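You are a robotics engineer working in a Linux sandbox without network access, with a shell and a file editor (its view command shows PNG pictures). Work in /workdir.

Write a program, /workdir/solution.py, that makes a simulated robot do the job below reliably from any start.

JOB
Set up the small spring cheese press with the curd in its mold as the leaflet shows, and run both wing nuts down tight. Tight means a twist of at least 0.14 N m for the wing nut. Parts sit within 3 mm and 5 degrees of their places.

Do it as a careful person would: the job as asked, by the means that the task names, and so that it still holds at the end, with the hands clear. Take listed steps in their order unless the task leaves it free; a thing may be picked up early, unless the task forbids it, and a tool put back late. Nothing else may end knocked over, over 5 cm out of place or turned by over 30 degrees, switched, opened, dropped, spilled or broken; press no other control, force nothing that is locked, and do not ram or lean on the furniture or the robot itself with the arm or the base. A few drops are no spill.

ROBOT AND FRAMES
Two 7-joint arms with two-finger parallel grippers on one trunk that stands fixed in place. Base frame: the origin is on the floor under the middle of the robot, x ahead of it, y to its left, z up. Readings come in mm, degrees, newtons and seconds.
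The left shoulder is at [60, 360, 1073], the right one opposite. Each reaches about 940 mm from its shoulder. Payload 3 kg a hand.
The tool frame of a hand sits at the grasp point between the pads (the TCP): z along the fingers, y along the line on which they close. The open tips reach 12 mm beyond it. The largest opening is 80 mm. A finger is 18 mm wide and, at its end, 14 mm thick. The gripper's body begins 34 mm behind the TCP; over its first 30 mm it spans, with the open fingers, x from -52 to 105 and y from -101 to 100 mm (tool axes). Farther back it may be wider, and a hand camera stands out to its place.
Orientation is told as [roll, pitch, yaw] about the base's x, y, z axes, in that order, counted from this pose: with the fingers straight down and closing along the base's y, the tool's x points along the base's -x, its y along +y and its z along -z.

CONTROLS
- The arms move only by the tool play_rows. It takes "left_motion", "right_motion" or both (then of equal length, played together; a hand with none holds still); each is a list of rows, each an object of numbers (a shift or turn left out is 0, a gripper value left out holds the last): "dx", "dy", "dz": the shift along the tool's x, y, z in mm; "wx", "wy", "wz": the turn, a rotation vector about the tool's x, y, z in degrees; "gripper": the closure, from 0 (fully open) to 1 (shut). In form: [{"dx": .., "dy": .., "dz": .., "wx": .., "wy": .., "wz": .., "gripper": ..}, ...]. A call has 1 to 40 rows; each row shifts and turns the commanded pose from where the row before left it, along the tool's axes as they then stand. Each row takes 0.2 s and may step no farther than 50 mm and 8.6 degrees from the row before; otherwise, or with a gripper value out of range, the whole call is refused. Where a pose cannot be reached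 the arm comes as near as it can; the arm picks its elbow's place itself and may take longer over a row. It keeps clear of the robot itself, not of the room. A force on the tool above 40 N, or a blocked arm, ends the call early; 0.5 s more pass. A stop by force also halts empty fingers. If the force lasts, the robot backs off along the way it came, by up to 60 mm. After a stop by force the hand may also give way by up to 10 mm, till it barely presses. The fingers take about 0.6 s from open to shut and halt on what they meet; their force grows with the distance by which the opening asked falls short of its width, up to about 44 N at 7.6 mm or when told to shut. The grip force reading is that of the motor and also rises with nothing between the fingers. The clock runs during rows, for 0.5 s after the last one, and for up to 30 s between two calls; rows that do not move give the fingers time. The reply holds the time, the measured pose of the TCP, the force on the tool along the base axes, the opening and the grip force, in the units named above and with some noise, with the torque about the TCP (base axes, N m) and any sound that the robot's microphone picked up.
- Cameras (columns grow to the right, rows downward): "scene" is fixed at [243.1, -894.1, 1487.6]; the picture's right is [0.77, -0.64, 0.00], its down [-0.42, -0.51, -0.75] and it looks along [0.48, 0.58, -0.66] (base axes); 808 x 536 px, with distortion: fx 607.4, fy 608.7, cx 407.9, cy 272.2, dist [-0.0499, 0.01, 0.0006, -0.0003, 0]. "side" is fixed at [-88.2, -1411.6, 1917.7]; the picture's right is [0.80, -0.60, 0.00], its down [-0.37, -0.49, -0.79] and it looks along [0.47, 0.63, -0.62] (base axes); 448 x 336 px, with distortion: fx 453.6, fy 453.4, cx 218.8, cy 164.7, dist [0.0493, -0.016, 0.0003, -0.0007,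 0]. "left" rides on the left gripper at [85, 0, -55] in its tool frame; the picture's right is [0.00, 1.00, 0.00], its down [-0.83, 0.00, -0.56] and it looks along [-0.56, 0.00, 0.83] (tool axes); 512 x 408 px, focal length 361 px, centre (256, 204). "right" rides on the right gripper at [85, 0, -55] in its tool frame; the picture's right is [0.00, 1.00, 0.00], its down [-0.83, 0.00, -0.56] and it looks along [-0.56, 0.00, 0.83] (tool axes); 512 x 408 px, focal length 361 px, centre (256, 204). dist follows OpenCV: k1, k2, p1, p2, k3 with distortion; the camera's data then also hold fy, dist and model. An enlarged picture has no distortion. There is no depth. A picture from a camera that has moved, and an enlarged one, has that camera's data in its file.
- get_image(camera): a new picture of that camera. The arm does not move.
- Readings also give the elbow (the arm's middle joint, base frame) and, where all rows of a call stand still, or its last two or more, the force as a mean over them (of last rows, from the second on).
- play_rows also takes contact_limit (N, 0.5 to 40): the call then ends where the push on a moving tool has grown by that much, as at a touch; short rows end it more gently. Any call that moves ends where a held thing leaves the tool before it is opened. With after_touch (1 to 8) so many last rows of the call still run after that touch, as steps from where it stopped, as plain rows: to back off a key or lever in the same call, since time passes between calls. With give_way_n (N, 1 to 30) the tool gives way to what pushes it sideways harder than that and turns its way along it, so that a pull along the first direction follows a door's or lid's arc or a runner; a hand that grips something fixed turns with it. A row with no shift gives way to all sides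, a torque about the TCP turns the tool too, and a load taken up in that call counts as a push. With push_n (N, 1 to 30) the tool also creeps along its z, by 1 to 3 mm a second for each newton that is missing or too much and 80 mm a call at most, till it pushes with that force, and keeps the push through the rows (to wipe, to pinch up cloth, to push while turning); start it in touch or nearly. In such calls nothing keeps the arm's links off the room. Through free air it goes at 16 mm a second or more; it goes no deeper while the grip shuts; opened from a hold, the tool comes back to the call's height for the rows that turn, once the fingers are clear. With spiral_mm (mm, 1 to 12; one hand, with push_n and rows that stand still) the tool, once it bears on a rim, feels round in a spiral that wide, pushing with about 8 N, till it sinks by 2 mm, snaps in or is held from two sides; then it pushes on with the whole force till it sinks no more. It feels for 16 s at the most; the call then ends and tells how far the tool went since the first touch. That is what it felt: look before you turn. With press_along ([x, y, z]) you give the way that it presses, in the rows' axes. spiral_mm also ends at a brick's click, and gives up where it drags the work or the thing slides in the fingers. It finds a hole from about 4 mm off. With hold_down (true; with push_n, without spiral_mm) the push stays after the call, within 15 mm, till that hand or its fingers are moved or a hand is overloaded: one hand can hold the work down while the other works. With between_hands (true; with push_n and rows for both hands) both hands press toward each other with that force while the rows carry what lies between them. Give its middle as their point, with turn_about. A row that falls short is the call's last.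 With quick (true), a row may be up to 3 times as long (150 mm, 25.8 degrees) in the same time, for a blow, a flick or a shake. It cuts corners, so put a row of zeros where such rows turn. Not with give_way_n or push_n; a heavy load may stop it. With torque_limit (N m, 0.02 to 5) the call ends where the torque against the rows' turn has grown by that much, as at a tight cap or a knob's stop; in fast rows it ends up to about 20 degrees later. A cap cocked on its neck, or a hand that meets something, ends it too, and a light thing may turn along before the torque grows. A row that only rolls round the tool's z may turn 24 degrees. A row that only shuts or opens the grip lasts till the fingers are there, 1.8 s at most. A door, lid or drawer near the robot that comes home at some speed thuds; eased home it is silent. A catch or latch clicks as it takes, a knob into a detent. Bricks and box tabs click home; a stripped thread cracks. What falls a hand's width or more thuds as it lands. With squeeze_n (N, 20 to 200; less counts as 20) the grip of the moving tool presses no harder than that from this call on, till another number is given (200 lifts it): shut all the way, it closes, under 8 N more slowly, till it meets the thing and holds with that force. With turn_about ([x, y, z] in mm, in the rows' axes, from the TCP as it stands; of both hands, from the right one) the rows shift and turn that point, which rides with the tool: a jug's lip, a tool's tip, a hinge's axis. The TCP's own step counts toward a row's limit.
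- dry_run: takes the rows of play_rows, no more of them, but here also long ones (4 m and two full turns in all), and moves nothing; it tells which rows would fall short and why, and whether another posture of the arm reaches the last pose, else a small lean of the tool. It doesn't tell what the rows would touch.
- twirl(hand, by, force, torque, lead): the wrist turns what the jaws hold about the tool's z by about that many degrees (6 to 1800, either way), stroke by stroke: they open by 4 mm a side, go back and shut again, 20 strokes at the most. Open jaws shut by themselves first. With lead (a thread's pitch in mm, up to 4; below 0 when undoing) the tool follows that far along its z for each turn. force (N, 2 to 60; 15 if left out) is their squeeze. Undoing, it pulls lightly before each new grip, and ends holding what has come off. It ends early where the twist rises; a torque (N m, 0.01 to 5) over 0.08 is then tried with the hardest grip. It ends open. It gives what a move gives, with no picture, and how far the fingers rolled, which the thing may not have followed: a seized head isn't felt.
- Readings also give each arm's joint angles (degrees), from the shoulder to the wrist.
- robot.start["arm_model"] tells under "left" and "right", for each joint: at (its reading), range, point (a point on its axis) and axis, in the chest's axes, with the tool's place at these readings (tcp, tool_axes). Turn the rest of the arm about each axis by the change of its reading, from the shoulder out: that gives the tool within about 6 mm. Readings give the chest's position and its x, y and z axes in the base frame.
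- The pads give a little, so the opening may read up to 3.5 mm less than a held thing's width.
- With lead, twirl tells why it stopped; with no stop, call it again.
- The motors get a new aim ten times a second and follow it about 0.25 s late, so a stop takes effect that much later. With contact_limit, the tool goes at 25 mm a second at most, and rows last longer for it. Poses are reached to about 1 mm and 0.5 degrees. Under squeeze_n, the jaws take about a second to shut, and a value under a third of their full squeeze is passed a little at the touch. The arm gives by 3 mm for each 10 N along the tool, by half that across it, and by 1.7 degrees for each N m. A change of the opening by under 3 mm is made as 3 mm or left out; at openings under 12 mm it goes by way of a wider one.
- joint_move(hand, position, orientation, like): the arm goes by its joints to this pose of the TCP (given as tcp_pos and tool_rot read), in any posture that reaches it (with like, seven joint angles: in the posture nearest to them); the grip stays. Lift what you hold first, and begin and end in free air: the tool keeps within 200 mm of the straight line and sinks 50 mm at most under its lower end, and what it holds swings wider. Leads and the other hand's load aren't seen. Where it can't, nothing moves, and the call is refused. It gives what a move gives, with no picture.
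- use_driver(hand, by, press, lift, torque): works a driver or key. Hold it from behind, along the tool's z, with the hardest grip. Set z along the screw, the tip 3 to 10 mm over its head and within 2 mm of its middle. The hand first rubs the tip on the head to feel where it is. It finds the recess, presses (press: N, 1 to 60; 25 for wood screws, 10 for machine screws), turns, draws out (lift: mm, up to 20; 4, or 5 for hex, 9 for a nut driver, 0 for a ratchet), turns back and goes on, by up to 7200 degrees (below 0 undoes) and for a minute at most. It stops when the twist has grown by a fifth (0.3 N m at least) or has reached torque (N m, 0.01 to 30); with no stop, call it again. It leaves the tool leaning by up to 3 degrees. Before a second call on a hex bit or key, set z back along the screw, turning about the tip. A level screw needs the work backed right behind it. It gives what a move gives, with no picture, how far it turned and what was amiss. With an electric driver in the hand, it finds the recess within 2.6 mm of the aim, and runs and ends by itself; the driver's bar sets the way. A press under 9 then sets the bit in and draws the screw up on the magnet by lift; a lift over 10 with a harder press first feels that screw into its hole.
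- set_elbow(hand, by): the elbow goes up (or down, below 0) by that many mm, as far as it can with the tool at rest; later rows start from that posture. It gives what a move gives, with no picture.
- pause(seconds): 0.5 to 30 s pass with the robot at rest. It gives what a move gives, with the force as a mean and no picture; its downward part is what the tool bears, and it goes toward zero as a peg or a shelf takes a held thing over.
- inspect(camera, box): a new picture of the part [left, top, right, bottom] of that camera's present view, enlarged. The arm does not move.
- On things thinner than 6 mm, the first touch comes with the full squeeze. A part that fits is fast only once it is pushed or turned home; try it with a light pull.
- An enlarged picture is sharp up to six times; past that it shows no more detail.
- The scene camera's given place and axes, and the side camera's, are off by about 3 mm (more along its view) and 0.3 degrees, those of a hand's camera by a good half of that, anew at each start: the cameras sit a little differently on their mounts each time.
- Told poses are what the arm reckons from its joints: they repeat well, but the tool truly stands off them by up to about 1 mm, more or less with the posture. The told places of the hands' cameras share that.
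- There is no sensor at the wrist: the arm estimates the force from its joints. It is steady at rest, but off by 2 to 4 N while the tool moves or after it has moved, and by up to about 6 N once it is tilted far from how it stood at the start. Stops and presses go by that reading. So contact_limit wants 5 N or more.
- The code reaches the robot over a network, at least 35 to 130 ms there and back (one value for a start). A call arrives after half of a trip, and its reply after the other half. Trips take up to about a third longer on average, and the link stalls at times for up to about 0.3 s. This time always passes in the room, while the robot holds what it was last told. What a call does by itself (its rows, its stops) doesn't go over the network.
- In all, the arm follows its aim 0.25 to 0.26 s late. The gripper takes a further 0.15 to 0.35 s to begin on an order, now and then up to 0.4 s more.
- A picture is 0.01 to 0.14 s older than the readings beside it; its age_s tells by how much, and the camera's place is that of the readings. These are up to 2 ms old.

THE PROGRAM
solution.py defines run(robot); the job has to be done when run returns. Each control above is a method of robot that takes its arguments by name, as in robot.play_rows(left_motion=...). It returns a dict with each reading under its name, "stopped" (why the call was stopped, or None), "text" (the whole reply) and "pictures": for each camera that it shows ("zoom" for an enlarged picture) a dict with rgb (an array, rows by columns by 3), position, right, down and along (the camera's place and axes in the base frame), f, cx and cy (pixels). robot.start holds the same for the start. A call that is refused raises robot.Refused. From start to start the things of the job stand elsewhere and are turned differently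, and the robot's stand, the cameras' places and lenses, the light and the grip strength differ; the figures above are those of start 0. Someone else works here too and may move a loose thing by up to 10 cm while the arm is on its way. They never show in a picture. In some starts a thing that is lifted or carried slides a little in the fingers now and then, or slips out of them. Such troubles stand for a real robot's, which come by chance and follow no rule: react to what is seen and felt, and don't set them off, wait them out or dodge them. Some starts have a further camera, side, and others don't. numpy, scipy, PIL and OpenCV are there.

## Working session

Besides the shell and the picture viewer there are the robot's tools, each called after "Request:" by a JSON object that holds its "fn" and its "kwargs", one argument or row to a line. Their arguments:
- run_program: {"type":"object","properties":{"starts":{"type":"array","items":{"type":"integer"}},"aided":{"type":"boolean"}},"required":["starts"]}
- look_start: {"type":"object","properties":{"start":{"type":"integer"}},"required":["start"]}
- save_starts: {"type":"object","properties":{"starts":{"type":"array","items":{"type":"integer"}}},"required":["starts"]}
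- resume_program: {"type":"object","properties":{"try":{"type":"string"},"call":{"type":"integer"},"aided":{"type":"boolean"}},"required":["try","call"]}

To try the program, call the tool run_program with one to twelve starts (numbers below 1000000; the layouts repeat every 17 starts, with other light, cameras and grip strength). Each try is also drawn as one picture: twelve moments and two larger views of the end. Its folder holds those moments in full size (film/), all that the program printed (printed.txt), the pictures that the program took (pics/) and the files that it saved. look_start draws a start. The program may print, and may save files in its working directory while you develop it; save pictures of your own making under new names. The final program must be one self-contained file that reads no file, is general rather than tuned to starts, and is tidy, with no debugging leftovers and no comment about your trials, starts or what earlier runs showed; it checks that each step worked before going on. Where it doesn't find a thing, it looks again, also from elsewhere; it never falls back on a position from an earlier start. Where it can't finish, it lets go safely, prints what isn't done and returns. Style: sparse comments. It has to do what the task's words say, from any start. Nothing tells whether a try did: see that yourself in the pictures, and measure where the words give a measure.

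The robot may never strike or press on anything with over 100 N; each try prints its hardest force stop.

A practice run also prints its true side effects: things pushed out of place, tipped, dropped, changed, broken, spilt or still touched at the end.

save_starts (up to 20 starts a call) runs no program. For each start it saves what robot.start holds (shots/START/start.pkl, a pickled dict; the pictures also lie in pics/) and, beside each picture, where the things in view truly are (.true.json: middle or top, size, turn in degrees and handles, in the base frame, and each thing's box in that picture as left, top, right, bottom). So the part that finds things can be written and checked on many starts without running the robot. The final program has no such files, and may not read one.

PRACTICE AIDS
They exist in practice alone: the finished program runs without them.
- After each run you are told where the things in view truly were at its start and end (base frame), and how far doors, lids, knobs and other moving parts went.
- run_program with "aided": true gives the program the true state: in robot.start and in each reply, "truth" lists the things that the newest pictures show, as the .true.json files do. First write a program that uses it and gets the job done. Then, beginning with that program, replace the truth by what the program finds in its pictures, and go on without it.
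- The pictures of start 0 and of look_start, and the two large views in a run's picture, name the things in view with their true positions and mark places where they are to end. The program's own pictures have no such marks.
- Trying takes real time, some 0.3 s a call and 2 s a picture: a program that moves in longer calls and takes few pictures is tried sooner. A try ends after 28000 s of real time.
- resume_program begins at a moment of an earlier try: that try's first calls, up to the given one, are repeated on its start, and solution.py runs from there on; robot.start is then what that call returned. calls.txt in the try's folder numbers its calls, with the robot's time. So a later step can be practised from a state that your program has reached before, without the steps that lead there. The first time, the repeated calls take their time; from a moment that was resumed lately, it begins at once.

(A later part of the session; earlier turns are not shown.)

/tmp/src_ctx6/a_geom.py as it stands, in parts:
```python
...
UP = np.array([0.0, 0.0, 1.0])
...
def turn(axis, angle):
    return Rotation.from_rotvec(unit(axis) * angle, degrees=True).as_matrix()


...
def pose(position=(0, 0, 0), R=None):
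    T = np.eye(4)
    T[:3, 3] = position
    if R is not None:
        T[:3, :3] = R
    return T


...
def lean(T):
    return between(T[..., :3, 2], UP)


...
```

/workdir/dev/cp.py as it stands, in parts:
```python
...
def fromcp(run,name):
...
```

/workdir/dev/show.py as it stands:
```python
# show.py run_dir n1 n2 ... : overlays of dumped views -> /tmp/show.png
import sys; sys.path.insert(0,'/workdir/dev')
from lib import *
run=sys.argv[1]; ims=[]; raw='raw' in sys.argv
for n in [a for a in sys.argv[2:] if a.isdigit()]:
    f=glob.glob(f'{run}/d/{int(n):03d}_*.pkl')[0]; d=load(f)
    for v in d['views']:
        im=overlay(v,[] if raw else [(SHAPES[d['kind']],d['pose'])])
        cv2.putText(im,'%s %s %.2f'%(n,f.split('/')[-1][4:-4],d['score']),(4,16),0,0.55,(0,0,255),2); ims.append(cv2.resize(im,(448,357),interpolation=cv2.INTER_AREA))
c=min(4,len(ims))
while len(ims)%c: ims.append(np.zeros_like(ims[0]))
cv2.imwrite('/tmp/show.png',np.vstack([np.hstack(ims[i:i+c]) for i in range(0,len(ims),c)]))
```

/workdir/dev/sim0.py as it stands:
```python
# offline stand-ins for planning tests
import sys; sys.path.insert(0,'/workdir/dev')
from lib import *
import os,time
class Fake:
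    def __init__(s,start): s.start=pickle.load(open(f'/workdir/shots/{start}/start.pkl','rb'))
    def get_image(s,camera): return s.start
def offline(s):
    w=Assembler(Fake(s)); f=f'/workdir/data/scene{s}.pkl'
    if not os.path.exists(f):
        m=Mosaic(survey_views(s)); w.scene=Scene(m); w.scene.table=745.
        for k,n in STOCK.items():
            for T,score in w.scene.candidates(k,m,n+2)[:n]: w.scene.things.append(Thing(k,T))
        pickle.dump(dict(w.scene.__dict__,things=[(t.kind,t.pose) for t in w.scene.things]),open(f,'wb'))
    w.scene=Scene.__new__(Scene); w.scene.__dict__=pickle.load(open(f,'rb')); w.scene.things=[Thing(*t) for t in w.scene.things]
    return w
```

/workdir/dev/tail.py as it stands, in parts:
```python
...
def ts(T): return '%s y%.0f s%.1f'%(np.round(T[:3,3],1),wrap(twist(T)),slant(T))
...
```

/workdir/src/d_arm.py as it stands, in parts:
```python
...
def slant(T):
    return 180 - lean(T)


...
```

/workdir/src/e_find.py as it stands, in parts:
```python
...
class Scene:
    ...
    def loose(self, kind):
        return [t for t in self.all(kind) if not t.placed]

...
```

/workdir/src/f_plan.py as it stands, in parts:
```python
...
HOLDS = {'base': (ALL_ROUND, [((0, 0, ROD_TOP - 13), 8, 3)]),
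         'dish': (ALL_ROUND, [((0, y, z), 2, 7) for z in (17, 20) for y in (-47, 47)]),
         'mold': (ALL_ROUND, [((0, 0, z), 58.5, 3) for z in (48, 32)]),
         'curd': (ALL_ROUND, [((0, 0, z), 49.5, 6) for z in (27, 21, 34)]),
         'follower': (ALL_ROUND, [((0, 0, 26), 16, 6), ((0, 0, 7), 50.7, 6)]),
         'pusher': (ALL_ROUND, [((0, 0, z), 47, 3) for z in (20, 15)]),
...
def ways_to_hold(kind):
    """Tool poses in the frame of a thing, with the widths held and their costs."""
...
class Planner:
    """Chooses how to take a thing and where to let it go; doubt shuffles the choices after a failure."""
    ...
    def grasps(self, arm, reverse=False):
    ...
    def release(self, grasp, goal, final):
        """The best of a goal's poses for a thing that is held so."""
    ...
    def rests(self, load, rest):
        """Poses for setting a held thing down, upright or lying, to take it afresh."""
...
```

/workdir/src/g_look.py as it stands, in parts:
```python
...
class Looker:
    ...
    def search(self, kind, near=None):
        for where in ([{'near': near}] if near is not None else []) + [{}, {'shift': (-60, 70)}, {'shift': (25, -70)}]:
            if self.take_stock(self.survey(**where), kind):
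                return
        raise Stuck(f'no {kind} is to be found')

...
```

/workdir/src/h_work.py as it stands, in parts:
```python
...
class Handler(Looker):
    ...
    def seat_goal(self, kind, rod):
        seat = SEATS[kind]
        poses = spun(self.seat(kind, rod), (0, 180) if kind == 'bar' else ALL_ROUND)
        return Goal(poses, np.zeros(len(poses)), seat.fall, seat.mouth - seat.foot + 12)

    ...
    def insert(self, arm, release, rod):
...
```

```bash
cd /workdir && sed -n '/== washer0/,/== washer1/p' runs/030_start34/log.txt | grep -E "guide|feel|lowered|TROUB|seat|plan washer n1" | cut -c1-150 | awk '!/plan/ || NR%4==0' | head -44; python3 dev/show.py runs/030_start39 72 74 75 76
```

```text
  978   guide #102 rod 0.35 [ 814.8 -133.1  904.4] y-97 l0.3 moved [-5.53 -1.51 -1.17] 
  993     lowered True 0.0 over the level F [-1.   0.1  2.1]
  996   feel #105 washer 0.88 shift [ 0.33 -0.06 -0.02] turn [-0.1  0.3  0. ] w 24.1 18.6
  996   plan washer n1 right grasp 0.0 [672.   74.6 802.6] y0 s20.2 open 0 -> final 1.1 [ 812.1 -133.5  904. ] y9 s20.3 fall 0.0 lean 0 0.0s
 1003   feel #106 washer 0.53 shift [ 0.03 -0.01 -0.03] turn [-0.  -0.2  0. ] w 24.1 18.5
 1009     lowered False 5.0 over the level F [1.  0.6 1.6]
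 1009 TROUBLE the washer does not go in
 1012   feel #107 washer 0.45 shift [ 0.2   0.02 -0.25] turn [ 0.2 -7.8 -0. ] w 24.1 18.3
 1021   guide #108 rod 0.47 [ 820.2 -131.4  905.4] y-97 l0.2 moved [5.37 1.68 1.01] HELD
 1021   plan washer n1 right grasp 0.0 [787.  -86.5 960.4] y69 s12.3 open 0 -> final 0.6 [ 819.7 -132.5  905. ] y69 s12.3 fall 0.0 lean 0 0.0s
 1023   feel #109 washer 0.88 shift [-0.   -0.    0.01] turn [-0.  -0.1  0. ] w 24.1 18.2
 1029     lowered False 2.0 over the level F [-0.4  1.2  4.3]
 1029 TROUBLE the washer does not go in
 1033   feel #110 washer 0.89 shift [ 0.02  0.   -0.03] turn [-0.1  0.1  0. ] w 24.1 18.7
 1038   guide #111 rod 0.34 [ 825.4 -135.5  905.2] y-97 l0.0 moved [ 5.17 -4.02 -0.14] HELD
 1041   feel #112 washer 0.90 shift [-0.14  0.01  0.08] turn [-0.  -0.2  0. ] w 24.1 18.5
 1044     lowered False 4.5 over the level F [-0.9 -0.5  6. ]
 1044 TROUBLE the washer does not go in
 1048   feel #113 washer 0.89 shift [ 0.02  0.02 -0.03] turn [-0.  -0.2  0. ] w 24.1 18.3
 1049   plan washer n1 right grasp 0.0 [ 824.2 -136.2  932.7] y53 s12.0 open 0 -> final 0.7 [ 824.9 -136.5  904.9] y69 s11.9 fall 0.0 lean 0 0.0s
 1053   guide #114 rod 0.29 [ 818.2 -130.   905.1] y-97 l0.1 moved [-7.11  5.46 -0.16] HELD
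 1055   feel #115 washer 0.88 shift [-0.01 -0.03  0.01] turn [ 0.   0.2 -0. ] w 24.1 18.4
 1061     lowered False 3.3 over the level F [0.5 0.  2.1]
 1061 TROUBLE the washer does not go in
 1065   feel #116 washer 0.85 shift [ 0.1  -0.03 -0.09] turn [-0.   0.2  0. ] w 24.1 18.3
 1074   guide #117 rod 0.35 [ 821.7 -135.9  904.4] y-97 l0.0 moved [ 3.45 -5.91 -0.7 ] HELD
 1077   feel #118 washer 0.78 shift [-0.04  0.03  0.02] turn [ 0.1  0.1 -0. ] w 24.1 18.2
 1080     lowered False 5.5 over the level F [ 0.4  1.6 -0.5]
 1080 TROUBLE the washer does not go in
 1084   feel #119 washer 0.81 shift [ 0.11  0.03 -0.14] turn [-0.2  0.4  0.1] w 24.1 17.5
 1093   guide #120 rod 0.34 [ 825.5 -135.   904.8] y-97 l0.1 moved [3.78 0.9  0.41] HELD
 1093   plan washer n1 right grasp 0.0 [ 848.9 -190.2  946.5] y53 s12.8 open 0 -> final 1.5 [ 824.8 -135.8  904.3] y54 s12.8 fall 0.0 lean 0 0.0s
 1096   feel #121 washer 0.88 shift [-0.15  0.    0.09] turn [-0.1 -0.5  0. ] w 24.1 18.3
 1100     lowered False 4.8 over the level F [ 0.  -0.7  0.8]
 1100 TROUBLE the washer does not go in
 1104   feel #122 washer 0.90 shift [ 0.05  0.01 -0.04] turn [-0.  -0.6  0. ] w 24.1 18.2
 1111   guide #123 rod 0.33 [ 818.8 -130.1  905.3] y-97 l0.1 moved [-6.7   4.91  0.48] HELD
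 1113   feel #124 washer 0.88 shift [ 0.02 -0.02 -0.01] turn [-0.   0.2  0. ] w 24.1 18.9
 1119     lowered False 3.4 over the level F [ 1.7 -0.2  4.5]
 1119 TROUBLE the washer does not go in
 1123   feel #125 washer 0.77 shift [ 0.02 -0.02 -0.06] turn [ 0.1  0.4 -0. ] w 24.1 18.9
 1124   plan washer n1 right grasp 0.0 [ 818.  -130.6  932. ] y69 s12.1 open 0 -> final 0.9 [ 817.7 -129.9  904.8] y-6 s12.4 fall 0.0 lean 0 0.0s
 1132   guide #126 rod 0.54 [ 820.  -131.5  905.9] y-97 l0.1 moved [ 1.21 -1.37  0.67] HELD
 1135   feel #127 washer 0.77 shift [-0.    0.04  0.02] turn [-0.1  0.   0. ] w 24.1 18.3
```

View /tmp/show.png

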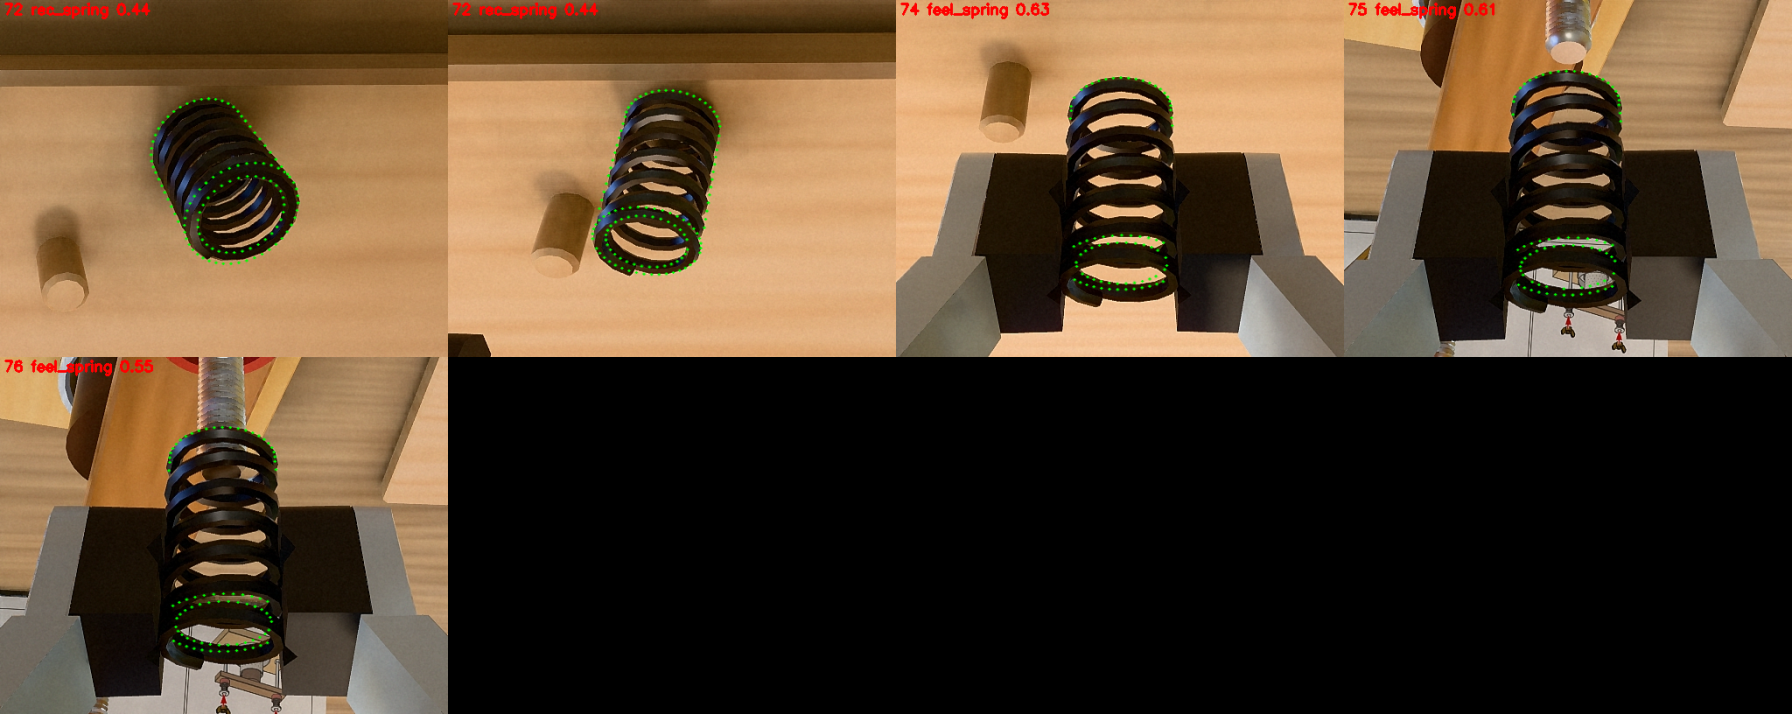

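```bash
cd /workdir && python3 dev/show.py runs/030_start34 102 108 111 114; grep -h "feel #" runs/02[6-9]*/log.txt runs/030*/log.txt | python3 -c "
import sys,re
import numpy as np
n=0
for l in sys.stdin:
    m=re.search(r'feel #\d+ (\w+) (\S+) shift \[(.*?)\] turn \[(.*?)\]',l); n+=1
    s=np.array(m.group(3).split(),float); t=np.array(m.group(4).split(),float)
    if np.linalg.norm(s)>1.8 and m.group(1)!='dish': print(m.group(1),m.group(2),s.round(1),t[1].round(),end=' | ')
print(n)"
```

```text
Traceback (most recent call last):
  File "<string>", line 7, in <module>
    s=np.array(m.group(3).split(),float); t=np.array(m.group(4).split(),float)
               ^^^^^^^
AttributeError: 'NoneType' object has no attribute 'group'
```

View /tmp/show.png

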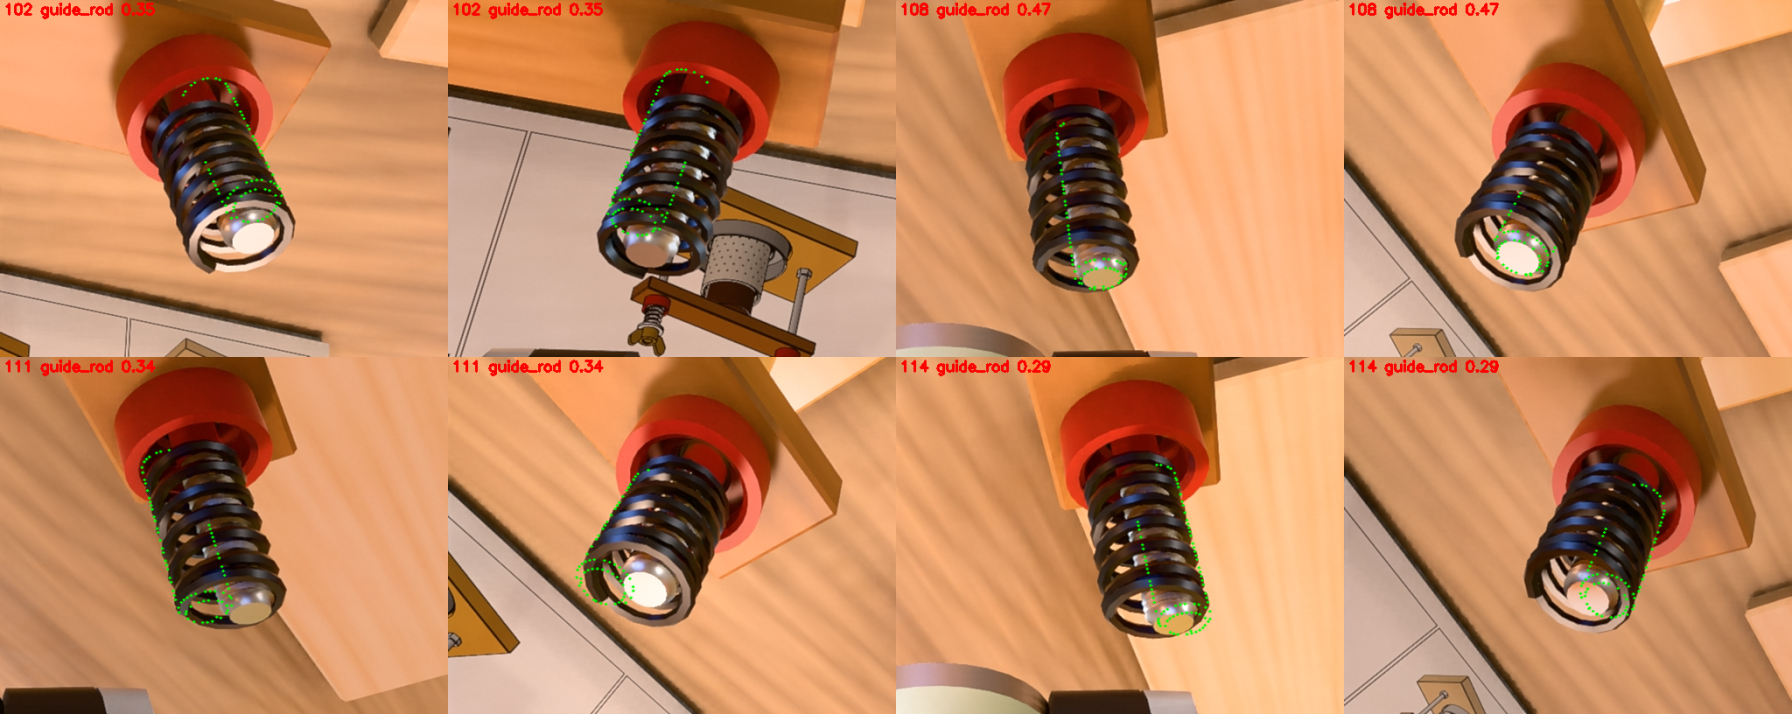

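```bash
cd /workdir && grep -E "^ *[0-9]+ (==|TROUBLE)" runs/030_start47/log.txt | cut -c1-80 | tr '\n' ';'; echo; sed -n '/== nut0/,$p' runs/030_start47/log.txt | grep -E "recognise|plan nut|feel|SHOVE|==|lowered F" | cut -c1-175 | awk '{k=$2$3$4} !(k==p && $2=="plan"){print} {p=k}' | head -64
```

```text
    0 == look;  110 == base;  201 == dish;  278 == mold;  327 == curd;  380 == follower;  429 == pusher;  530 == bar;  590 == cup0;  640 == cup1;  691 == spring0;  751 == spring1;  809 == washer0;  854 == washer1;  906 == nut0;  966 == nut1;
  906 == nut0
  906   plan nut n23 left grasp 1.7 [668.1 -71.7 760.2] y-81 s1.1 open 52 -> final 0.7 [ 629.1 -167.9  917.6] y9 s0.0 fall 0.0 lean 0 0.0s
  916   plan nut n21 left grasp 1.2 [668.1 -71.7 760.2] y-81 s1.1 open 52 -> final 0.5 [ 628.5 -167.3  918.3] y9 s0.0 fall 0.0 lean 0 0.0s
  924   recognise #93 nut 0.45 [667.5 -71.9 744.9] y10 l0.3 mid [667.5 -71.9 755.2] moved [-0.5 -0.   0.1]
  924   plan nut n22 left grasp 0.2 [667.5 -71.8 760.4] y-80 s0.3 open 52 -> final 0.5 [ 628.5 -167.3  918.3] y9 s0.0 fall 0.0 lean 0 0.0s
  938   feel #95 nut 0.68 shift [-0.01 -0.05  0.23] turn [-0.1  0.2  0.3] w 37.7 17.3
  938   plan nut n1 left grasp 0.0 [667.3 -72.3 785.7] y-81 s0.5 open 0 -> final 0.5 [ 628.6 -167.2  918.3] y9 s0.3 fall 0.0 lean 0 0.0s
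  946   feel #96 nut 0.72 shift [-0.25 -0.01  0.24] turn [ 0.2 -0.1 -0.2] w 37.7 16.7
  948     lowered False 0.9 over the level F [-1.1 -1.2  0.6]
  966 == nut1
  966   plan nut n28 right grasp 4.0 [ 680.4 -625.4  757.9] y54 s0.0 open 28 -> stage 1.2 [ 689.2 -563.7  771.5] y-45 s0.0 fall 0.0 lean 90 1.8s
  981   recognise #98 nut 0.60 [ 686.7 -629.9  753.3] y-126 l89.9 mid [ 678.4 -623.9  753.3] moved [ 0.5 -0.3  0.4]
  981   plan nut n28 right grasp 2.7 [ 680.9 -625.7  758.3] y54 s0.1 open 28 -> stage 1.2 [ 689.2 -563.7  771.5] y-45 s0.0 fall 0.0 lean 90 2.4s
 1002   feel #100 nut 0.71 shift [-0.72  0.06  0.29] turn [ 1.8  0.5 -0.1] w 13.6 18.5
 1002   plan nut n1 right grasp 0.0 [ 680.6 -626.3  783.4] y54 s0.3 open 0 -> stage 1.2 [ 688.2 -562.7  772. ] y-45 s0.0 fall 0.0 lean 92 0.9s
 1012   feel #101 nut 0.64 shift [-0.09  0.15  0.03] turn [-0.3  0.1 -0.9] w 13.6 18.4
 1026   recognise #102 nut 0.61 [ 685.8 -570.8  765.5] y141 l90.2 mid [ 692.2 -562.8  765.4] moved [ 0.7 -1.  -0.7]
 1026   plan nut n54 right grasp 1.9 [ 690.9 -565.6  771.4] y-38 s8.0 open 28 -> stage 1.1 [ 701.3 -551.9  772.5] y-30 s4.0 fall 0.0 lean 90 1.4s
 1033   recognise #103 nut 0.62 [ 685.9 -570.7  765. ] y141 l90.1 mid [ 692.4 -562.7  765. ] moved [ 0.1  0.1 -0.5]
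 1033   plan nut n42 right grasp 1.9 [ 691.  -565.5  771.3] y-39 s8.0 open 28 -> stage 1.1 [ 694.  -547.8  772.9] y135 s4.0 fall 0.0 lean 90 1.3s
 1052   feel #105 nut 0.66 shift [-0.25  0.05  0.28] turn [ 1.  -0.9 -0. ] w 13.9 18.3
 1052   plan nut n1 right grasp 0.0 [ 691.1 -565.4  795.7] y-39 s7.7 open 0 -> stage 1.1 [ 690.  -552.7  772.9] y0 s4.0 fall 0.0 lean 91 1.0s
 1057   feel #106 nut 0.65 shift [-0.24  0.06  0.1 ] turn [-0.3 -0.6 -0. ] w 13.9 17.4
 1070   recognise #107 nut 0.64 [ 692.9 -560.3  765.1] y-176 l90.1 mid [ 692.1 -550.   765.1] moved [ 0.7 -0.  -1.2]
 1070   plan nut n37 right grasp 1.8 [ 692.3 -553.1  770.2] y4 s0.1 open 28 -> stage 1.2 [ 702.7 -540.6  771.5] y0 s8.0 fall 0.3 lean 90 1.4s
 1077   recognise #108 nut 0.65 [ 693.1 -560.4  764.9] y-176 l90.1 mid [ 692.3 -550.2  764.9] moved [ 0.2 -0.1 -0.2]
 1077   plan nut n28 right grasp 1.8 [ 692.5 -553.2  770.2] y4 s0.1 open 28 -> stage 1.1 [ 689.2 -551.8  771.7] y-30 s8.0 fall 0.0 lean 90 1.2s
 1096   feel #110 nut 0.63 shift [-0.47  0.05 -0.23] turn [ 0.1 -8.2  1. ] w 13.9 18.7
 1096   plan nut n1 right grasp 0.0 [ 691.9 -553.4  794.4] y4 s0.5 open 0 -> stage 1.1 [ 694.5 -548.2  772.3] y135 s4.0 fall 0.0 lean 90 1.4s
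 1107   feel #111 nut 0.62 shift [-0.47  0.13  0.46] turn [ 0.6 -0.   0.5] w 13.9 18.3
 1121   recognise #112 nut 0.60 [ 697.9 -540.   764.9] y-37 l89.9 mid [ 691.7 -548.2  764.9] moved [-0.3  1.  -1.2]
 1121   plan nut n34 right grasp 1.9 [ 693.6 -545.7  770.2] y143 s0.1 open 28 -> stage 1.1 [ 706.1 -535.9  771.8] y135 s8.0 fall 0.0 lean 90 2.1s
 1129   recognise #113 nut 0.64 [ 698.1 -540.1  765.2] y-37 l90.1 mid [ 691.9 -548.3  765.1] moved [ 0.2 -0.2  0.2]
 1129   plan nut n41 right grasp 1.8 [ 693.7 -545.9  770.2] y143 s0.1 open 28 -> stage 1.2 [ 689.9 -552.3  771.5] y-15 s8.0 fall 0.2 lean 90 1.4s
 1147   feel #115 nut 0.65 shift [-1.39  0.2   0.19] turn [ 0.1 -8.8  1. ] w 13.9 18.3
 1147   plan nut n1 right grasp 0.0 [ 693.9 -545.3  794.9] y143 s0.3 open 0 -> stage 1.1 [ 706.8 -548.3  772.8] y135 s4.0 fall 0.0 lean 90 1.0s
 1150   feel #116 nut 0.66 shift [-0.56 -0.06  0.23] turn [ 0.8 -0.7 -0.1] w 13.9 17.4
 1161   recognise #117 nut 0.62 [ 709.2 -540.8  764.7] y-38 l89.8 mid [ 702.8 -548.9  764.8] moved [-0.7  0.9 -1.7]
 1161   plan nut n36 right grasp 2.0 [ 704.8 -546.4  770.2] y142 s0.2 open 28 -> stage 1.1 [ 754.1 -463.9  772. ] y135 s8.0 fall 0.0 lean 90 1.6s
 1169   recognise #118 nut 0.63 [ 709.3 -540.8  764.9] y-38 l90.1 mid [ 702.9 -548.9  764.9] moved [ 0.1 -0.   0.2]
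 1169   plan nut n36 right grasp 1.9 [ 704.8 -546.5  770.2] y142 s0.1 open 28 -> stage 1.1 [ 754.1 -463.8  771.7] y135 s8.0 fall 0.1 lean 90 1.5s
 1190   feel #120 nut 0.62 shift [ 1.64  0.26 -1.52] turn [  0.6 -10.1   2.3] w 13.9 19.2
 1190   plan nut n1 right grasp 0.0 [ 704.6 -545.9  794.2] y142 s0.3 open 0 -> stage 1.0 [ 705.  -546.4  771.6] y135 s4.0 fall 0.0 lean 90 1.5s
 1194   feel #121 nut 0.65 shift [-1.2   0.03  0.82] turn [ 0.5 -0.3  0. ] w 13.9 19.4
 1206   recognise #122 nut 0.62 [ 709.2 -541.5  765.5] y-45 l90.0 mid [ 701.9 -548.9  765.5] moved [-1.2  1.1 -1.1]
 1206   plan nut n49 right grasp 2.1 [ 703.9 -546.4  770.8] y135 s4.0 open 28 -> stage 1.1 [ 738.2 -468.4  771.8] y-15 s4.0 fall 0.0 lean 90 2.1s
 1215   recognise #123 nut 0.65 [ 709.2 -541.6  765.1] y-45 l89.9 mid [ 701.9 -548.9  765.1] moved [-0.   0.  -0.4]
 1215   plan nut n45 right grasp 2.1 [ 703.8 -546.4  770.8] y135 s4.0 open 28 -> stage 1.1 [ 730.2 -463.9  772.2] y135 s8.0 fall 0.0 lean 90 1.7s
 1236   feel #125 nut 0.61 shift [-0.75  0.07  0.09] turn [ 1.  -4.3  0.4] w 13.9 19.8
 1236   plan nut n1 right grasp 0.0 [ 703.8 -546.3  795.6] y135 s4.1 open 0 -> stage 1.1 [ 706.7 -549.   773. ] y120 s4.0 fall 0.0 lean 91 1.0s
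 1240   feel #126 nut 0.69 shift [-0.13  0.    0.11] turn [-0.2 -0.1  0.2] w 13.9 19.3
 1251   recognise #127 nut 0.61 [ 711.2 -542.2  764.7] y-53 l89.8 mid [ 703.  -548.4  764.7] moved [-0.7  1.3 -1.8]
 1251   plan nut n33 right grasp 2.2 [ 705.5 -546.5  770.2] y127 s0.2 open 28 -> stage 1.1 [ 725.8 -468.3  772. ] y-15 s8.0 fall 0.0 lean 90 1.8s
 1260   recognise #128 nut 0.63 [ 711.3 -542.4  765. ] y-53 l90.0 mid [ 703.1 -548.6  765. ] moved [ 0.1 -0.2  0.3]
 1260   plan nut n44 right grasp 2.2 [ 705.5 -546.7  770.2] y127 s0.0 open 28 -> stage 1.1 [ 701.2 -539.8  771.6] y-30 s8.0 fall 0.1 lean 90 1.9s
 1281   feel #130 nut 0.62 shift [-0.95  0.08  0.16] turn [ 1.1 -7.7 -0.4] w 13.9 18.4
 1281   plan nut n1 right grasp 0.0 [ 705.1 -546.9  794.6] y127 s0.3 open 0 -> stage 1.1 [ 700.6 -540.1  773. ] y-15 s8.0 fall 0.0 lean 91 0.8s
 1292   feel #131 nut 0.67 shift [-0.56  0.09  0.03] turn [-0.8 -1.4 -0.2] w 13.9 18.8
 1303   recognise #132 nut 0.63 [ 703.  -548.7  765.3] y172 l90.0 mid [ 704.5 -538.5  765.3] moved [ 1.1 -1.  -1.6]
 1303   plan nut n47 right grasp 1.8 [ 703.7 -541.5  770.7] y-8 s4.0 open 28 -> stage 1.1 [ 725.2 -467.8  771.8] y-30 s8.0 fall 0.0 lean 90 1.5s
 1311   recognise #133 nut 0.64 [ 703.2 -548.6  765. ] y172 l90.2 mid [ 704.7 -538.4  765. ] moved [ 0.2  0.2 -0.4]
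 1311   plan nut n43 right grasp 1.8 [ 703.9 -541.4  770.8] y-8 s4.0 open 28 -> stage 1.2 [ 717.6 -379.2  772.3] y150 s8.0 fall 0.0 lean 90 1.4s
 1331   feel #135 nut 0.65 shift [-1.71  0.1  -0.01] turn [ -0.2 -11.9   0.2] w 13.9 18.4
 1331   plan nut n1 right grasp 0.0 [ 704.1 -541.2  795.2] y-8 s4.0 open 0 -> stage 1.1 [ 713.3 -468.3  773.8] y-15 s0.0 fall 0.0 lean 90 1.0s
```

```bash
cd /workdir && grep table runs/030*/log.txt; sed -n '/== base/,/== dish/p;/== nut0/,$p' runs/030_start50/log.txt | grep -E "recognise|plan nut|feel|SHOVE|==|lowered F|grip 0.0|TROUB" | cut -c1-175 | sed 's/err.* w / w /' | awk '{k=$2$3$4} !(k==p && $2=="plan"){print} {p=k}' | head -75; cat dev/cp.py
```

```text
runs/030_start34/log.txt:  107 table 746.1 real 162
runs/030_start39/log.txt:  111 table 745.4 real 163
runs/030_start41/log.txt:  113 table 744.5 real 171
runs/030_start46/log.txt:  116 table 745.4 real 165
runs/030_start47/log.txt:  108 table 744.5 real 155
runs/030_start50/log.txt:  104 table 745.1 real 166
  106 == base
  106   plan nut n0 none 0.0s
  112   recognise #5 nut 0.54 [661.4 -15.4 752.8] y149 l83.6 mid [667.1  -6.9 754. ] moved [ 0.   0.8 -0.4]
  112   plan nut n0 none 0.0s
  112   SHOVE nut ('left', '[658.7  24.5 769.9] y-75 s0.0', '[671.6 -23.8 769.9] y-75 s0.0') 0.4s
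  120     grip 0.0 l [658.7  24.2 815.1] y-75 s0.2  w 0.0 20.7 q [14, 44, 16, 93, -16, 44, -36] 
  137   recognise #6 nut 0.66 [680.1 -57.2 753.3] y163 l90.0 mid [683.  -47.3 753.3] moved [ 4.3  3.1 -0.7]
  137   plan nut n98 left grasp 0.9 [683.2 -46.8 757.8] y-107 s2.0 open 52 -> stage 0.5 [666.7 -35.1 758.3] y-75 s0.0 fall 0.0 lean 92 2.3s
  145   recognise #7 nut 0.61 [680.1 -56.9 753. ] y163 l89.8 mid [683.1 -47.1 753. ] moved [ 0.1  0.2 -0.3]
  145   plan nut n94 left grasp 0.9 [683.3 -46.6 757.8] y-107 s2.2 open 52 -> stage 0.5 [666.7 -35.1 758.5] y-75 s0.0 fall 0.0 lean 92 2.4s
  159     grip 0.0 l [683.3 -46.4 757.4] y-107 s2.1  w 36.7 16.1 q [24, 61, 12, 70, -16, 50, -65] 
  160   feel #9 nut 0.73 shift [-0.38  0.12 -0.15] turn [-0.3  0.6  0.7] w 36.7 15.9
  160   plan nut n1 left grasp 0.0 [682.9 -46.4 782.1] y-107 s2.1 open 0 -> stage 0.4 [665.9 -35.  758.1] y-45 s0.0 fall 0.0 lean 91 1.1s
  166   feel #10 nut 0.69 shift [ 0.2  -0.   -0.08] turn [-0.2  1.  -0.1] w 36.7 15.2
  167 TROUBLE stopped in row 3 (left hand): the held thing left the tool; the commanded pose is now the measured one
  203   recognise #11 nut 0.61 [675.1 -44.8 745.5] y134 l0.3 mid [675.  -44.9 755.8] moved [0.3 0.2 0.2]
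  209   recognise #12 base 0.61 [ 822.8 -140.4  745.1] y73 l0.0 mid [ 822.8 -140.4  824.4] moved [-0.4  1.1 -0. ]
  220     grip 0.0 r [ 800.8 -212.6  894.3] y163 s0.2  w 7.7 27.3 q [-2, 51, 21, 69, -18, 62, -143] 
  234   recognise #13 base 0.63 [ 688.6 -153.4  745.1] y23 l0.0 mid [ 688.6 -153.4  824.4] moved [-0.9  1.9 -0.7]
  236 == dish
  824 == nut0
  824   plan nut n18 right grasp 1.8 [ 651.3 -493.7  771.9] y19 s13.1 open 52 -> stage 1.2 [ 665.7 -493.   772.8] y45 s16.0 fall 0.0 lean 96 1.2s
  832   recognise #89 nut 0.61 [ 641.7 -497.   771.2] y109 l125.6 mid [ 649.6 -494.3  765.2] moved [-0.1 -0.1 -0.3]
  832   plan nut n15 right grasp 0.6 [ 650.9 -493.8  771.5] y19 s9.6 open 52 -> stage 1.3 [ 665.5 -493.2  772.6] y45 s20.0 fall 0.4 lean 96 1.3s
  846     grip 0.0 r [ 650.6 -493.4  771.5] y20 s9.9  w 38.1 16.3 q [2, 41, -14, 105, 7, 42, -35] 
  848   feel #91 nut 0.79 shift [ 0.06  0.02 -0.22] turn [ 0.2 -0.4 -0.3] w 38.1 16.2
  848   plan nut n1 right grasp 0.0 [ 650.8 -493.6  797.2] y20 s9.9 open 0 -> stage 1.3 [ 666.9 -493.4  772.6] y90 s16.0 fall 0.0 lean 99 0.9s
  855   feel #92 nut 0.82 shift [ 0.21 -0.02 -0.16] turn [-0.  -0.  -0.1] w 38.1 16.0
  865   recognise #93 nut 0.64 [ 663.7 -503.6  765.8] y180 l91.0 mid [ 663.7 -493.3  765.6] moved [-2.9 -1.4 -0.8]
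  865   plan nut n54 right grasp 0.9 [ 663.7 -492.7  770.3] y90 s1.0 open 52 -> stage 1.0 [ 667.4 -492.3  771.2] y-45 s0.0 fall 0.0 lean 92 0.9s
  872   recognise #94 nut 0.69 [ 663.6 -503.7  765.9] y180 l90.7 mid [ 663.6 -493.4  765.7] moved [-0.1 -0.1  0.1]
  872   plan nut n55 right grasp 0.7 [ 663.6 -492.8  770.3] y90 s1.3 open 52 -> stage 1.0 [ 666.9 -491.1  771.1] y90 s0.0 fall 0.0 lean 92 2.0s
  884     grip 0.0 r [ 663.7 -492.4  769.5] y90 s1.0  w 36.7 15.9 q [-14, 39, 1, 110, 0, 30, -102] 
  885   feel #96 nut 0.78 shift [-0.07 -0.06 -0.04] turn [0.1 0.2 0.1] w 36.7 15.9
  885   plan nut n1 right grasp 0.0 [ 663.4 -492.4  795.3] y90 s1.0 open 0 -> stage 1.1 [ 667.1 -491.   770.4] y75 s0.0 fall 0.3 lean 92 1.0s
  889   feel #97 nut 0.77 shift [-0.09  0.01  0.11] turn [-0.  -0.1  0. ] w 36.7 16.5
  899   recognise #98 nut 0.72 [ 664.6 -501.9  766.2] y166 l90.8 mid [ 667.1 -492.   766.1] moved [ 0.2 -0.6 -0.9]
  899   plan nut n65 right grasp 0.6 [ 667.3 -491.4  770.6] y75 s1.2 open 52 -> stage 1.1 [ 667.1 -492.5  771. ] y-75 s0.0 fall 0.0 lean 92 1.6s
  907   recognise #99 nut 0.72 [ 664.4 -501.8  765.9] y166 l90.8 mid [ 667.  -491.8  765.8] moved [-0.1  0.1 -0.3]
  907   plan nut n61 right grasp 0.5 [ 667.2 -491.3  770.3] y75 s1.2 open 52 -> stage 1.0 [ 667.4 -491.3  771.1] y45 s0.0 fall 0.0 lean 92 1.0s
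  919     grip 0.0 r [ 667.  -491.1  771.7] y75 s1.1  w 36.3 17.9 q [-11, 39, 0, 109, 2, 31, -89] 
  920 TROUBLE stopped in row 3 (right hand): the held thing left the tool; the commanded pose is now the measured one
  944   recognise #101 nut 0.70 [ 663.1 -499.7  766. ] y175 l91.0 mid [ 664.2 -489.4  765.8] moved [-0.2  0.3  0.6]
  944   plan nut n60 right grasp 0.7 [ 664.2 -488.8  770.3] y84 s1.0 open 52 -> stage 1.1 [ 667.4 -348.3  771. ] y-45 s0.0 fall 0.0 lean 92 1.0s
  950   recognise #102 nut 0.68 [ 663.2 -499.4  765.7] y174 l90.7 mid [ 664.3 -489.2  765.5] moved [ 0.1  0.3 -0.3]
  950   plan nut n54 right grasp 1.0 [ 664.3 -488.6  770.3] y84 s1.3 open 52 -> stage 1.0 [ 667.2 -492.1  771.7] y-45 s4.0 fall 0.0 lean 88 0.9s
  963     grip 0.0 r [ 664.5 -488.9  770.6] y84 s1.4  w 36.3 15.0 q [-16, 39, 4, 110, -3, 31, -95] 
  964 TROUBLE stopped in row 3 (right hand): the held thing left the tool; the commanded pose is now the measured one
  988   recognise #104 nut 0.70 [ 662.2 -497.3  766. ] y-179 l90.9 mid [ 662.1 -487.   765.9] moved [-0.2 -0.1  0.9]
  988   plan nut n61 right grasp 1.5 [ 662.1 -486.4  770.4] y91 s1.1 open 52 -> stage 1.1 [ 667.5 -348.2  771. ] y-30 s0.0 fall 0.0 lean 92 2.4s
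  997   recognise #105 nut 0.69 [ 662.2 -497.2  765.6] y-179 l90.5 mid [ 662.  -486.9  765.5] moved [-0.1  0.1 -0.4]
  997   plan nut n51 right grasp 1.9 [ 662.  -486.3  770.4] y91 s1.5 open 52 -> stage 1.1 [ 679.2 -335.6  771.7] y45 s4.0 fall 0.0 lean 88 2.2s
 1010     grip 0.0 r [ 664.1 -487.1  778.2] y91 s1.2  w 25.1 14.0 q [-21, 38, 9, 110, -9, 32, -97] ['stopped in row 1 (right hand): the
 1012 TROUBLE the jaws did not close on the nut as they should
 1019   plan nut n51 right grasp 2.4 [ 661.9 -486.2  770.3] y-89 s1.3 open 52 -> stage 1.1 [ 667.2 -348.1  771.7] y135 s4.0 fall 0.0 lean 88 2.7s
 1034   recognise #107 nut 0.70 [ 668.8 -494.9  765.5] y-174 l89.5 mid [ 667.7 -484.6  765.6] moved [5.8 2.1 0.1]
 1034   plan nut n40 right grasp 2.4 [ 667.6 -484.1  770.5] y-84 s2.5 open 52 -> stage 1.1 [ 678.8 -492.2  771.8] y75 s4.0 fall 0.0 lean 88 1.2s
 1047     grip 0.0 r [ 667.7 -485.7  777.7] y-84 s2.6  w 25.1 13.1 q [-1, 39, -10, 109, 17, 33, 60] ['stopped in row 1 (right hand): t
 1050 TROUBLE the jaws did not close on the nut as they should
 1056   plan nut n38 right grasp 2.6 [ 669.1 -487.7  772. ] y6 s12.0 open 28 -> stage 1.0 [ 688.1 -505.4  773.2] y-45 s4.0 fall 0.0 lean 90 1.1s
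 1064   recognise #109 nut 0.62 [ 667.9 -487.   771.5] y-178 l125.3 mid [ 667.7 -478.6  765.5] moved [-0.1  6.1  0.1]
 1064   plan nut n28 right grasp 1.4 [ 667.6 -477.   771.9] y92 s13.3 open 52 -> stage 1.2 [ 690.4 -493.5  772.8] y75 s16.0 fall 0.0 lean 96 1.6s
 1072   recognise #110 nut 0.62 [ 667.9 -486.8  771.1] y-178 l125.5 mid [ 667.6 -478.4  765.2] moved [-0.   0.1 -0.4]
 1072   plan nut n25 right grasp 1.0 [ 667.6 -476.8  771.9] y92 s13.5 open 52 -> stage 1.2 [ 678.9 -493.7  773.2] y90 s16.0 fall 0.0 lean 96 1.4s
 1082     grip 0.0 r [ 667.5 -477.2  771.2] y92 s13.3  w 38.1 17.6 q [-16, 39, 7, 109, -33, 32, -74] 
 1084   feel #112 nut 0.83 shift [ 0.26  0.02 -0.25] turn [-0.2 -0.3  0.3] w 38.1 17.9
 1084   plan nut n1 right grasp 0.0 [ 667.7 -476.7  796.9] y92 s13.3 open 0 -> stage 1.3 [ 678.9 -505.5  772.3] y90 s16.0 fall 0.3 lean 96 0.8s
 1089   feel #113 nut 0.81 shift [ 0.11 -0.   -0.08] turn [-0.  0. -0.] w 38.1 18.0
 1102   recognise #114 nut 0.68 [ 675.7 -514.7  765.9] y-180 l91.0 mid [ 675.8 -504.4  765.7] moved [-3.4 -0.7 -1.5]
 1102   plan nut n55 right grasp 1.7 [ 675.8 -504.1  770.9] y90 s5.0 open 52 -> stage 1.1 [ 679.  -492.2  771.7] y-75 s4.0 fall 0.0 lean 92 2.3s
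 1111   recognise #115 nut 0.69 [ 675.7 -514.8  765.8] y-180 l90.8 mid [ 675.7 -504.5  765.7] moved [-0.1 -0.   0. ]
 1111   plan nut n55 right grasp 1.8 [ 675.7 -504.2  770.9] y90 s5.2 open 52 -> stage 1.1 [ 667.2 -492.1  771.7] y-45 s4.0 fall 0.0 lean 92 2.5s
 1124     grip 0.0 r [ 675.4 -504.3  770.5] y90 s4.9  w 36.7 18.7 q [-23, 41, 9, 105, -2, 34, -103] 
 1126   feel #117 nut 0.80 shift [-0.1  -0.05 -0.19] turn [-0.1  0.2  0. ] w 36.7 18.5
 1126   plan nut n1 right grasp 0.0 [ 675.5 -504.4  795.4] y90 s5.0 open 0 -> stage 1.1 [ 678.9 -503.7  771.3] y60 s4.0 fall 0.0 lean 92 1.0s
import sys; sys.path.insert(0,'/workdir/dev')
from sim0 import *
def fromcp(run,name):
    sc,arms=pickle.load(open(f'/workdir/runs/{run}/cp_{name}.pkl','rb'))
    w=Assembler.__new__(Assembler); w.robot=None; w.scene=Scene.__new__(Scene); w.scene.__dict__=sc
    things=[]
    for d in sc['things']:
        t=Thing(d['kind'],d['pose']); t.__dict__.update(d); things.append(t)
    w.scene.things=things; w.arms=[]
    for d in arms:
        a=Arm.__new__(Arm); a.__dict__=d; a.robot=None; a.held=None if d['held'] is None else things[d['held']]; w.arms.append(a)
    return w
def draw(scene,pts=(),path='/tmp/show.png'):
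    t=scene.terrain().maps[0]-scene.table
    im=np.uint8(np.clip(60+np.sqrt(t.clip(0,200))*14,0,255)); im=cv2.cvtColor(im,cv2.COLOR_GRAY2BGR); im[scene.top==0,1]//=2
    for p in pts: cv2.circle(im,tuple(np.int32(p[:2]-scene.origin)),3,(0,0,255),-1)
    im=np.ascontiguousarray(im.transpose(1,0,2)[::-1,::-1]); cv2.imwrite(path,im)
```

```bash
cd /workdir && cat > /tmp/dbg.py <<'E'
import sys; sys.path.insert(0,'/workdir/dev')
from cp import *
w=fromcp('030_start50','washer1'); sc=w.scene
t=[t for t in sc.loose('nut') if t.pose[1,3]<-300][0]
t.pose=pose([663.7,-503.6,765.8],turn(UP,180)@turn([1,0,0],90))
for hold in (((0,0,11),38.5,4.5),((0,0,13),38.5,5),((0,0,12),38.5,4)):
    HOLDS['nut']=((90,270),[hold]); ways_to_hold.cache_clear()
    P=Planner(sc,w.arms,t,w.seat_goal('nut',0))
    gs=P.grasps(w.arms[1]); print(hold,[(round(slant(g.tool)),round(g.cost,1)) for g in gs if g.width>30])
    for g in gs:
        if g.width>30 and slant(g.tool)>20:
            r=P.release(g,P.rests(g.load,0),False)
            if r.tool is not None: print('  ',ts(g.tool),'%.1f'%g.cost,'->','%.1f'%r.cost,ts(r.tool),'%.1f'%r.fall,'%.0f'%lean(r.tool@g.load))
E
python3 /tmp/dbg.py; grep -A3 " 1010 \| 1008 \| 1009 " runs/030_start50/log.txt | cut -c1-330 | head -8
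```

```text
((0, 0, 11), 38.5, 4.5) [(38, np.float64(3.0)), (34, np.float64(2.7)), (30, np.float64(2.5)), (26, np.float64(2.2)), (22, np.float64(2.0)), (18, np.float64(1.8)), (14, np.float64(1.6)), (10, np.float64(1.5)), (6, np.float64(1.4)), (2, np.float64(1.3)), (2, np.float64(1.3)), (6, np.float64(1.4)), (10, np.float64(1.5)), (14, np.float64(1.6)), (18, np.float64(1.8)), (22, np.float64(2.0)), (26, np.float64(2.3)), (30, np.float64(2.5)), (34, np.float64(2.8)), (38, np.float64(3.0)), (42, np.float64(3.3)), (46, np.float64(3.5)), (50, np.float64(3.7)), (14, np.float64(4.1)), (10, np.float64(3.2)), (6, np.float64(2.5)), (2, np.float64(2.1)), (2, np.float64(2.0)), (6, np.float64(2.1)), (10, np.float64(2.2)), (14, np.float64(2.3)), (18, np.float64(2.5)), (22, np.float64(2.7)), (26, np.float64(2.9)), (30, np.float64(3.1)), (34, np.float64(3.4)), (38, np.float64(3.6)), (42, np.float64(3.8)), (46, np.float64(4.1)), (50, np.float64(4.3)), (54, np.float64(4.5))]
   [ 663.7 -490.4  773. ] y90 s30.0 2.5 -> 2.8 [ 666.9 -496.8  777.1] y90 s32.0 0.0 28
   [ 663.7 -490.1  773.1] y90 s34.0 2.8 -> 2.5 [ 666.9 -497.2  776.9] y90 s32.0 0.0 24
   [ 663.7 -489.8  773.1] y90 s38.0 3.0 -> 2.2 [ 669.7 -496.8  776.4] y120 s32.0 0.0 20
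   [ 663.7 -489.6  773.1] y90 s42.0 3.3 -> 2.0 [ 665.3 -497.6  775.9] y75 s32.0 0.0 16
   [ 663.7 -489.4  772.9] y90 s46.0 3.5 -> 1.8 [ 666.9 -498.   775.3] y90 s32.0 0.0 12
   [ 663.7 -489.2  772.7] y90 s50.0 3.7 -> 1.6 [ 668.4 -497.6  775.4] y105 s28.0 0.0 12
((0, 0, 13), 38.5, 5) [(38, np.float64(2.8)), (34, np.float64(2.6)), (30, np.float64(2.3)), (26, np.float64(2.1)), (22, np.float64(1.9)), (18, np.float64(1.7)), (14, np.float64(1.5)), (10, np.float64(1.4)), (6, np.float64(1.3)), (2, np.float64(1.3)), (2, np.float64(1.3)), (6, np.float64(1.4)), (10, np.float64(1.4)), (14, np.float64(1.6)), (18, np.float64(1.7)), (22, np.float64(1.9)), (26, np.float64(2.1)), (30, np.float64(2.4)), (34, np.float64(2.6)), (38, np.float64(2.9)), (42, np.float64(3.1)), (46, np.float64(3.3)), (50, np.float64(3.6)), (14, np.float64(4.0)), (10, np.float64(3.1)), (6, np.float64(2.5)), (2, np.float64(2.1)), (2, np.float64(2.0)), (6, np.float64(2.0)), (10, np.float64(2.1)), (14, np.float64(2.2)), (18, np.float64(2.4)), (22, np.float64(2.6)), (26, np.float64(2.8)), (30, np.float64(3.0)), (34, np.float64(3.2)), (38, np.float64(3.4)), (42, np.float64(3.7)), (46, np.float64(3.9)), (50, np.float64(4.1)), (54, np.float64(4.3))]
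   [ 663.7 -488.1  773. ] y90 s30.0 2.4 -> 2.8 [ 666.9 -495.8  779.1] y90 s32.0 0.0 28
   [ 663.7 -487.8  773.1] y90 s34.0 2.6 -> 2.5 [ 666.9 -496.3  778.9] y90 s32.0 0.0 24
   [ 663.7 -487.5  773.1] y90 s38.0 2.9 -> 2.2 [ 670.4 -495.3  778.6] y135 s32.0 0.0 20
   [ 663.7 -487.3  773.1] y90 s42.0 3.1 -> 2.0 [ 665.5 -497.   778.2] y75 s32.0 0.0 16
   [ 663.7 -487.   772.9] y90 s46.0 3.3 -> 1.8 [ 666.9 -497.5  777.6] y90 s32.0 0.0 12
   [ 663.7 -486.8  772.7] y90 s50.0 3.6 -> 1.6 [ 670.7 -495.7  777.8] y135 s28.0 0.0 12
((0, 0, 12), 38.5, 4) [(38, np.float64(3.2)), (34, np.float64(2.9)), (30, np.float64(2.7)), (26, np.float64(2.4)), (22, np.float64(2.2)), (18, np.float64(2.0)), (14, np.float64(1.7)), (10, np.float64(1.6)), (6, np.float64(1.4)), (2, np.float64(1.4)), (2, np.float64(1.4)), (6, np.float64(1.4)), (10, np.float64(1.6)), (14, np.float64(1.8)), (18, np.float64(2.0)), (22, np.float64(2.2)), (26, np.float64(2.5)), (30, np.float64(2.7)), (34, np.float64(3.0)), (38, np.float64(3.2)), (14, np.float64(4.2)), (10, np.float64(3.3)), (6, np.float64(2.6)), (2, np.float64(2.1)), (2, np.float64(2.1)), (6, np.float64(2.1)), (10, np.float64(2.3)), (14, np.float64(2.4)), (18, np.float64(2.6)), (22, np.float64(2.9)), (26, np.float64(3.1)), (30, np.float64(3.3)), (34, np.float64(3.6)), (38, np.float64(3.8))]
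   [ 663.7 -489.6  773. ] y90 s30.0 2.7 -> 2.8 [ 666.9 -496.5  777.8] y90 s32.0 0.0 28
   [ 663.7 -489.4  773.1] y90 s34.0 3.0 -> 2.5 [ 666.9 -496.9  777.5] y90 s32.0 0.0 24
   [ 663.7 -489.1  773.1] y90 s38.0 3.2 -> 2.2 [ 666.9 -497.3  777.1] y90 s32.0 0.0 20
 1010     STOP r [ 664.1 -487.1  778.2] y91 s1.2 err [ 2.2 -0.9  7.6] F [-1.8, -0.9, 6.0] M 0.0 w 25.1 14.0 q [-21, 38, 9, 110, -9, 32, -97] ['stopped in row 1 (right hand): the held thing left the tool; the commanded pose is now the measured one']
 1010     grip 0.0 r [ 664.1 -487.1  778.2] y91 s1.2 err [0. 0. 0.] F [-1.8, -0.9, 6.0] M 0.0 w 25.1 14.0 q [-21, 38, 9, 110, -9, 32, -97] ['stopped in row 1 (right hand): the held thing left the tool; the commanded pose is now the measured one']
 1012     grip 52.5 r [ 664.3 -487.3  777.8] y91 s1.3 err [ 0.2 -0.2 -0.4] F [-0.8, 0.6, 1.0] M 0.03 w 52.6 0.1 q [-22, 38, 9, 110, -9, 32, -97] 
 1012 TROUBLE the jaws did not close on the nut as they should
 1017     SHORT 0.1 deg r [ 662.7 -486.5  794.4] y91 s1.3 err [-1.4  0.6 -3.8] F [-1.0, 0.3, 1.1] M -0.08 w 52.6 0.1 q [-22, 36, 10, 111, -9, 33, -97] 
```

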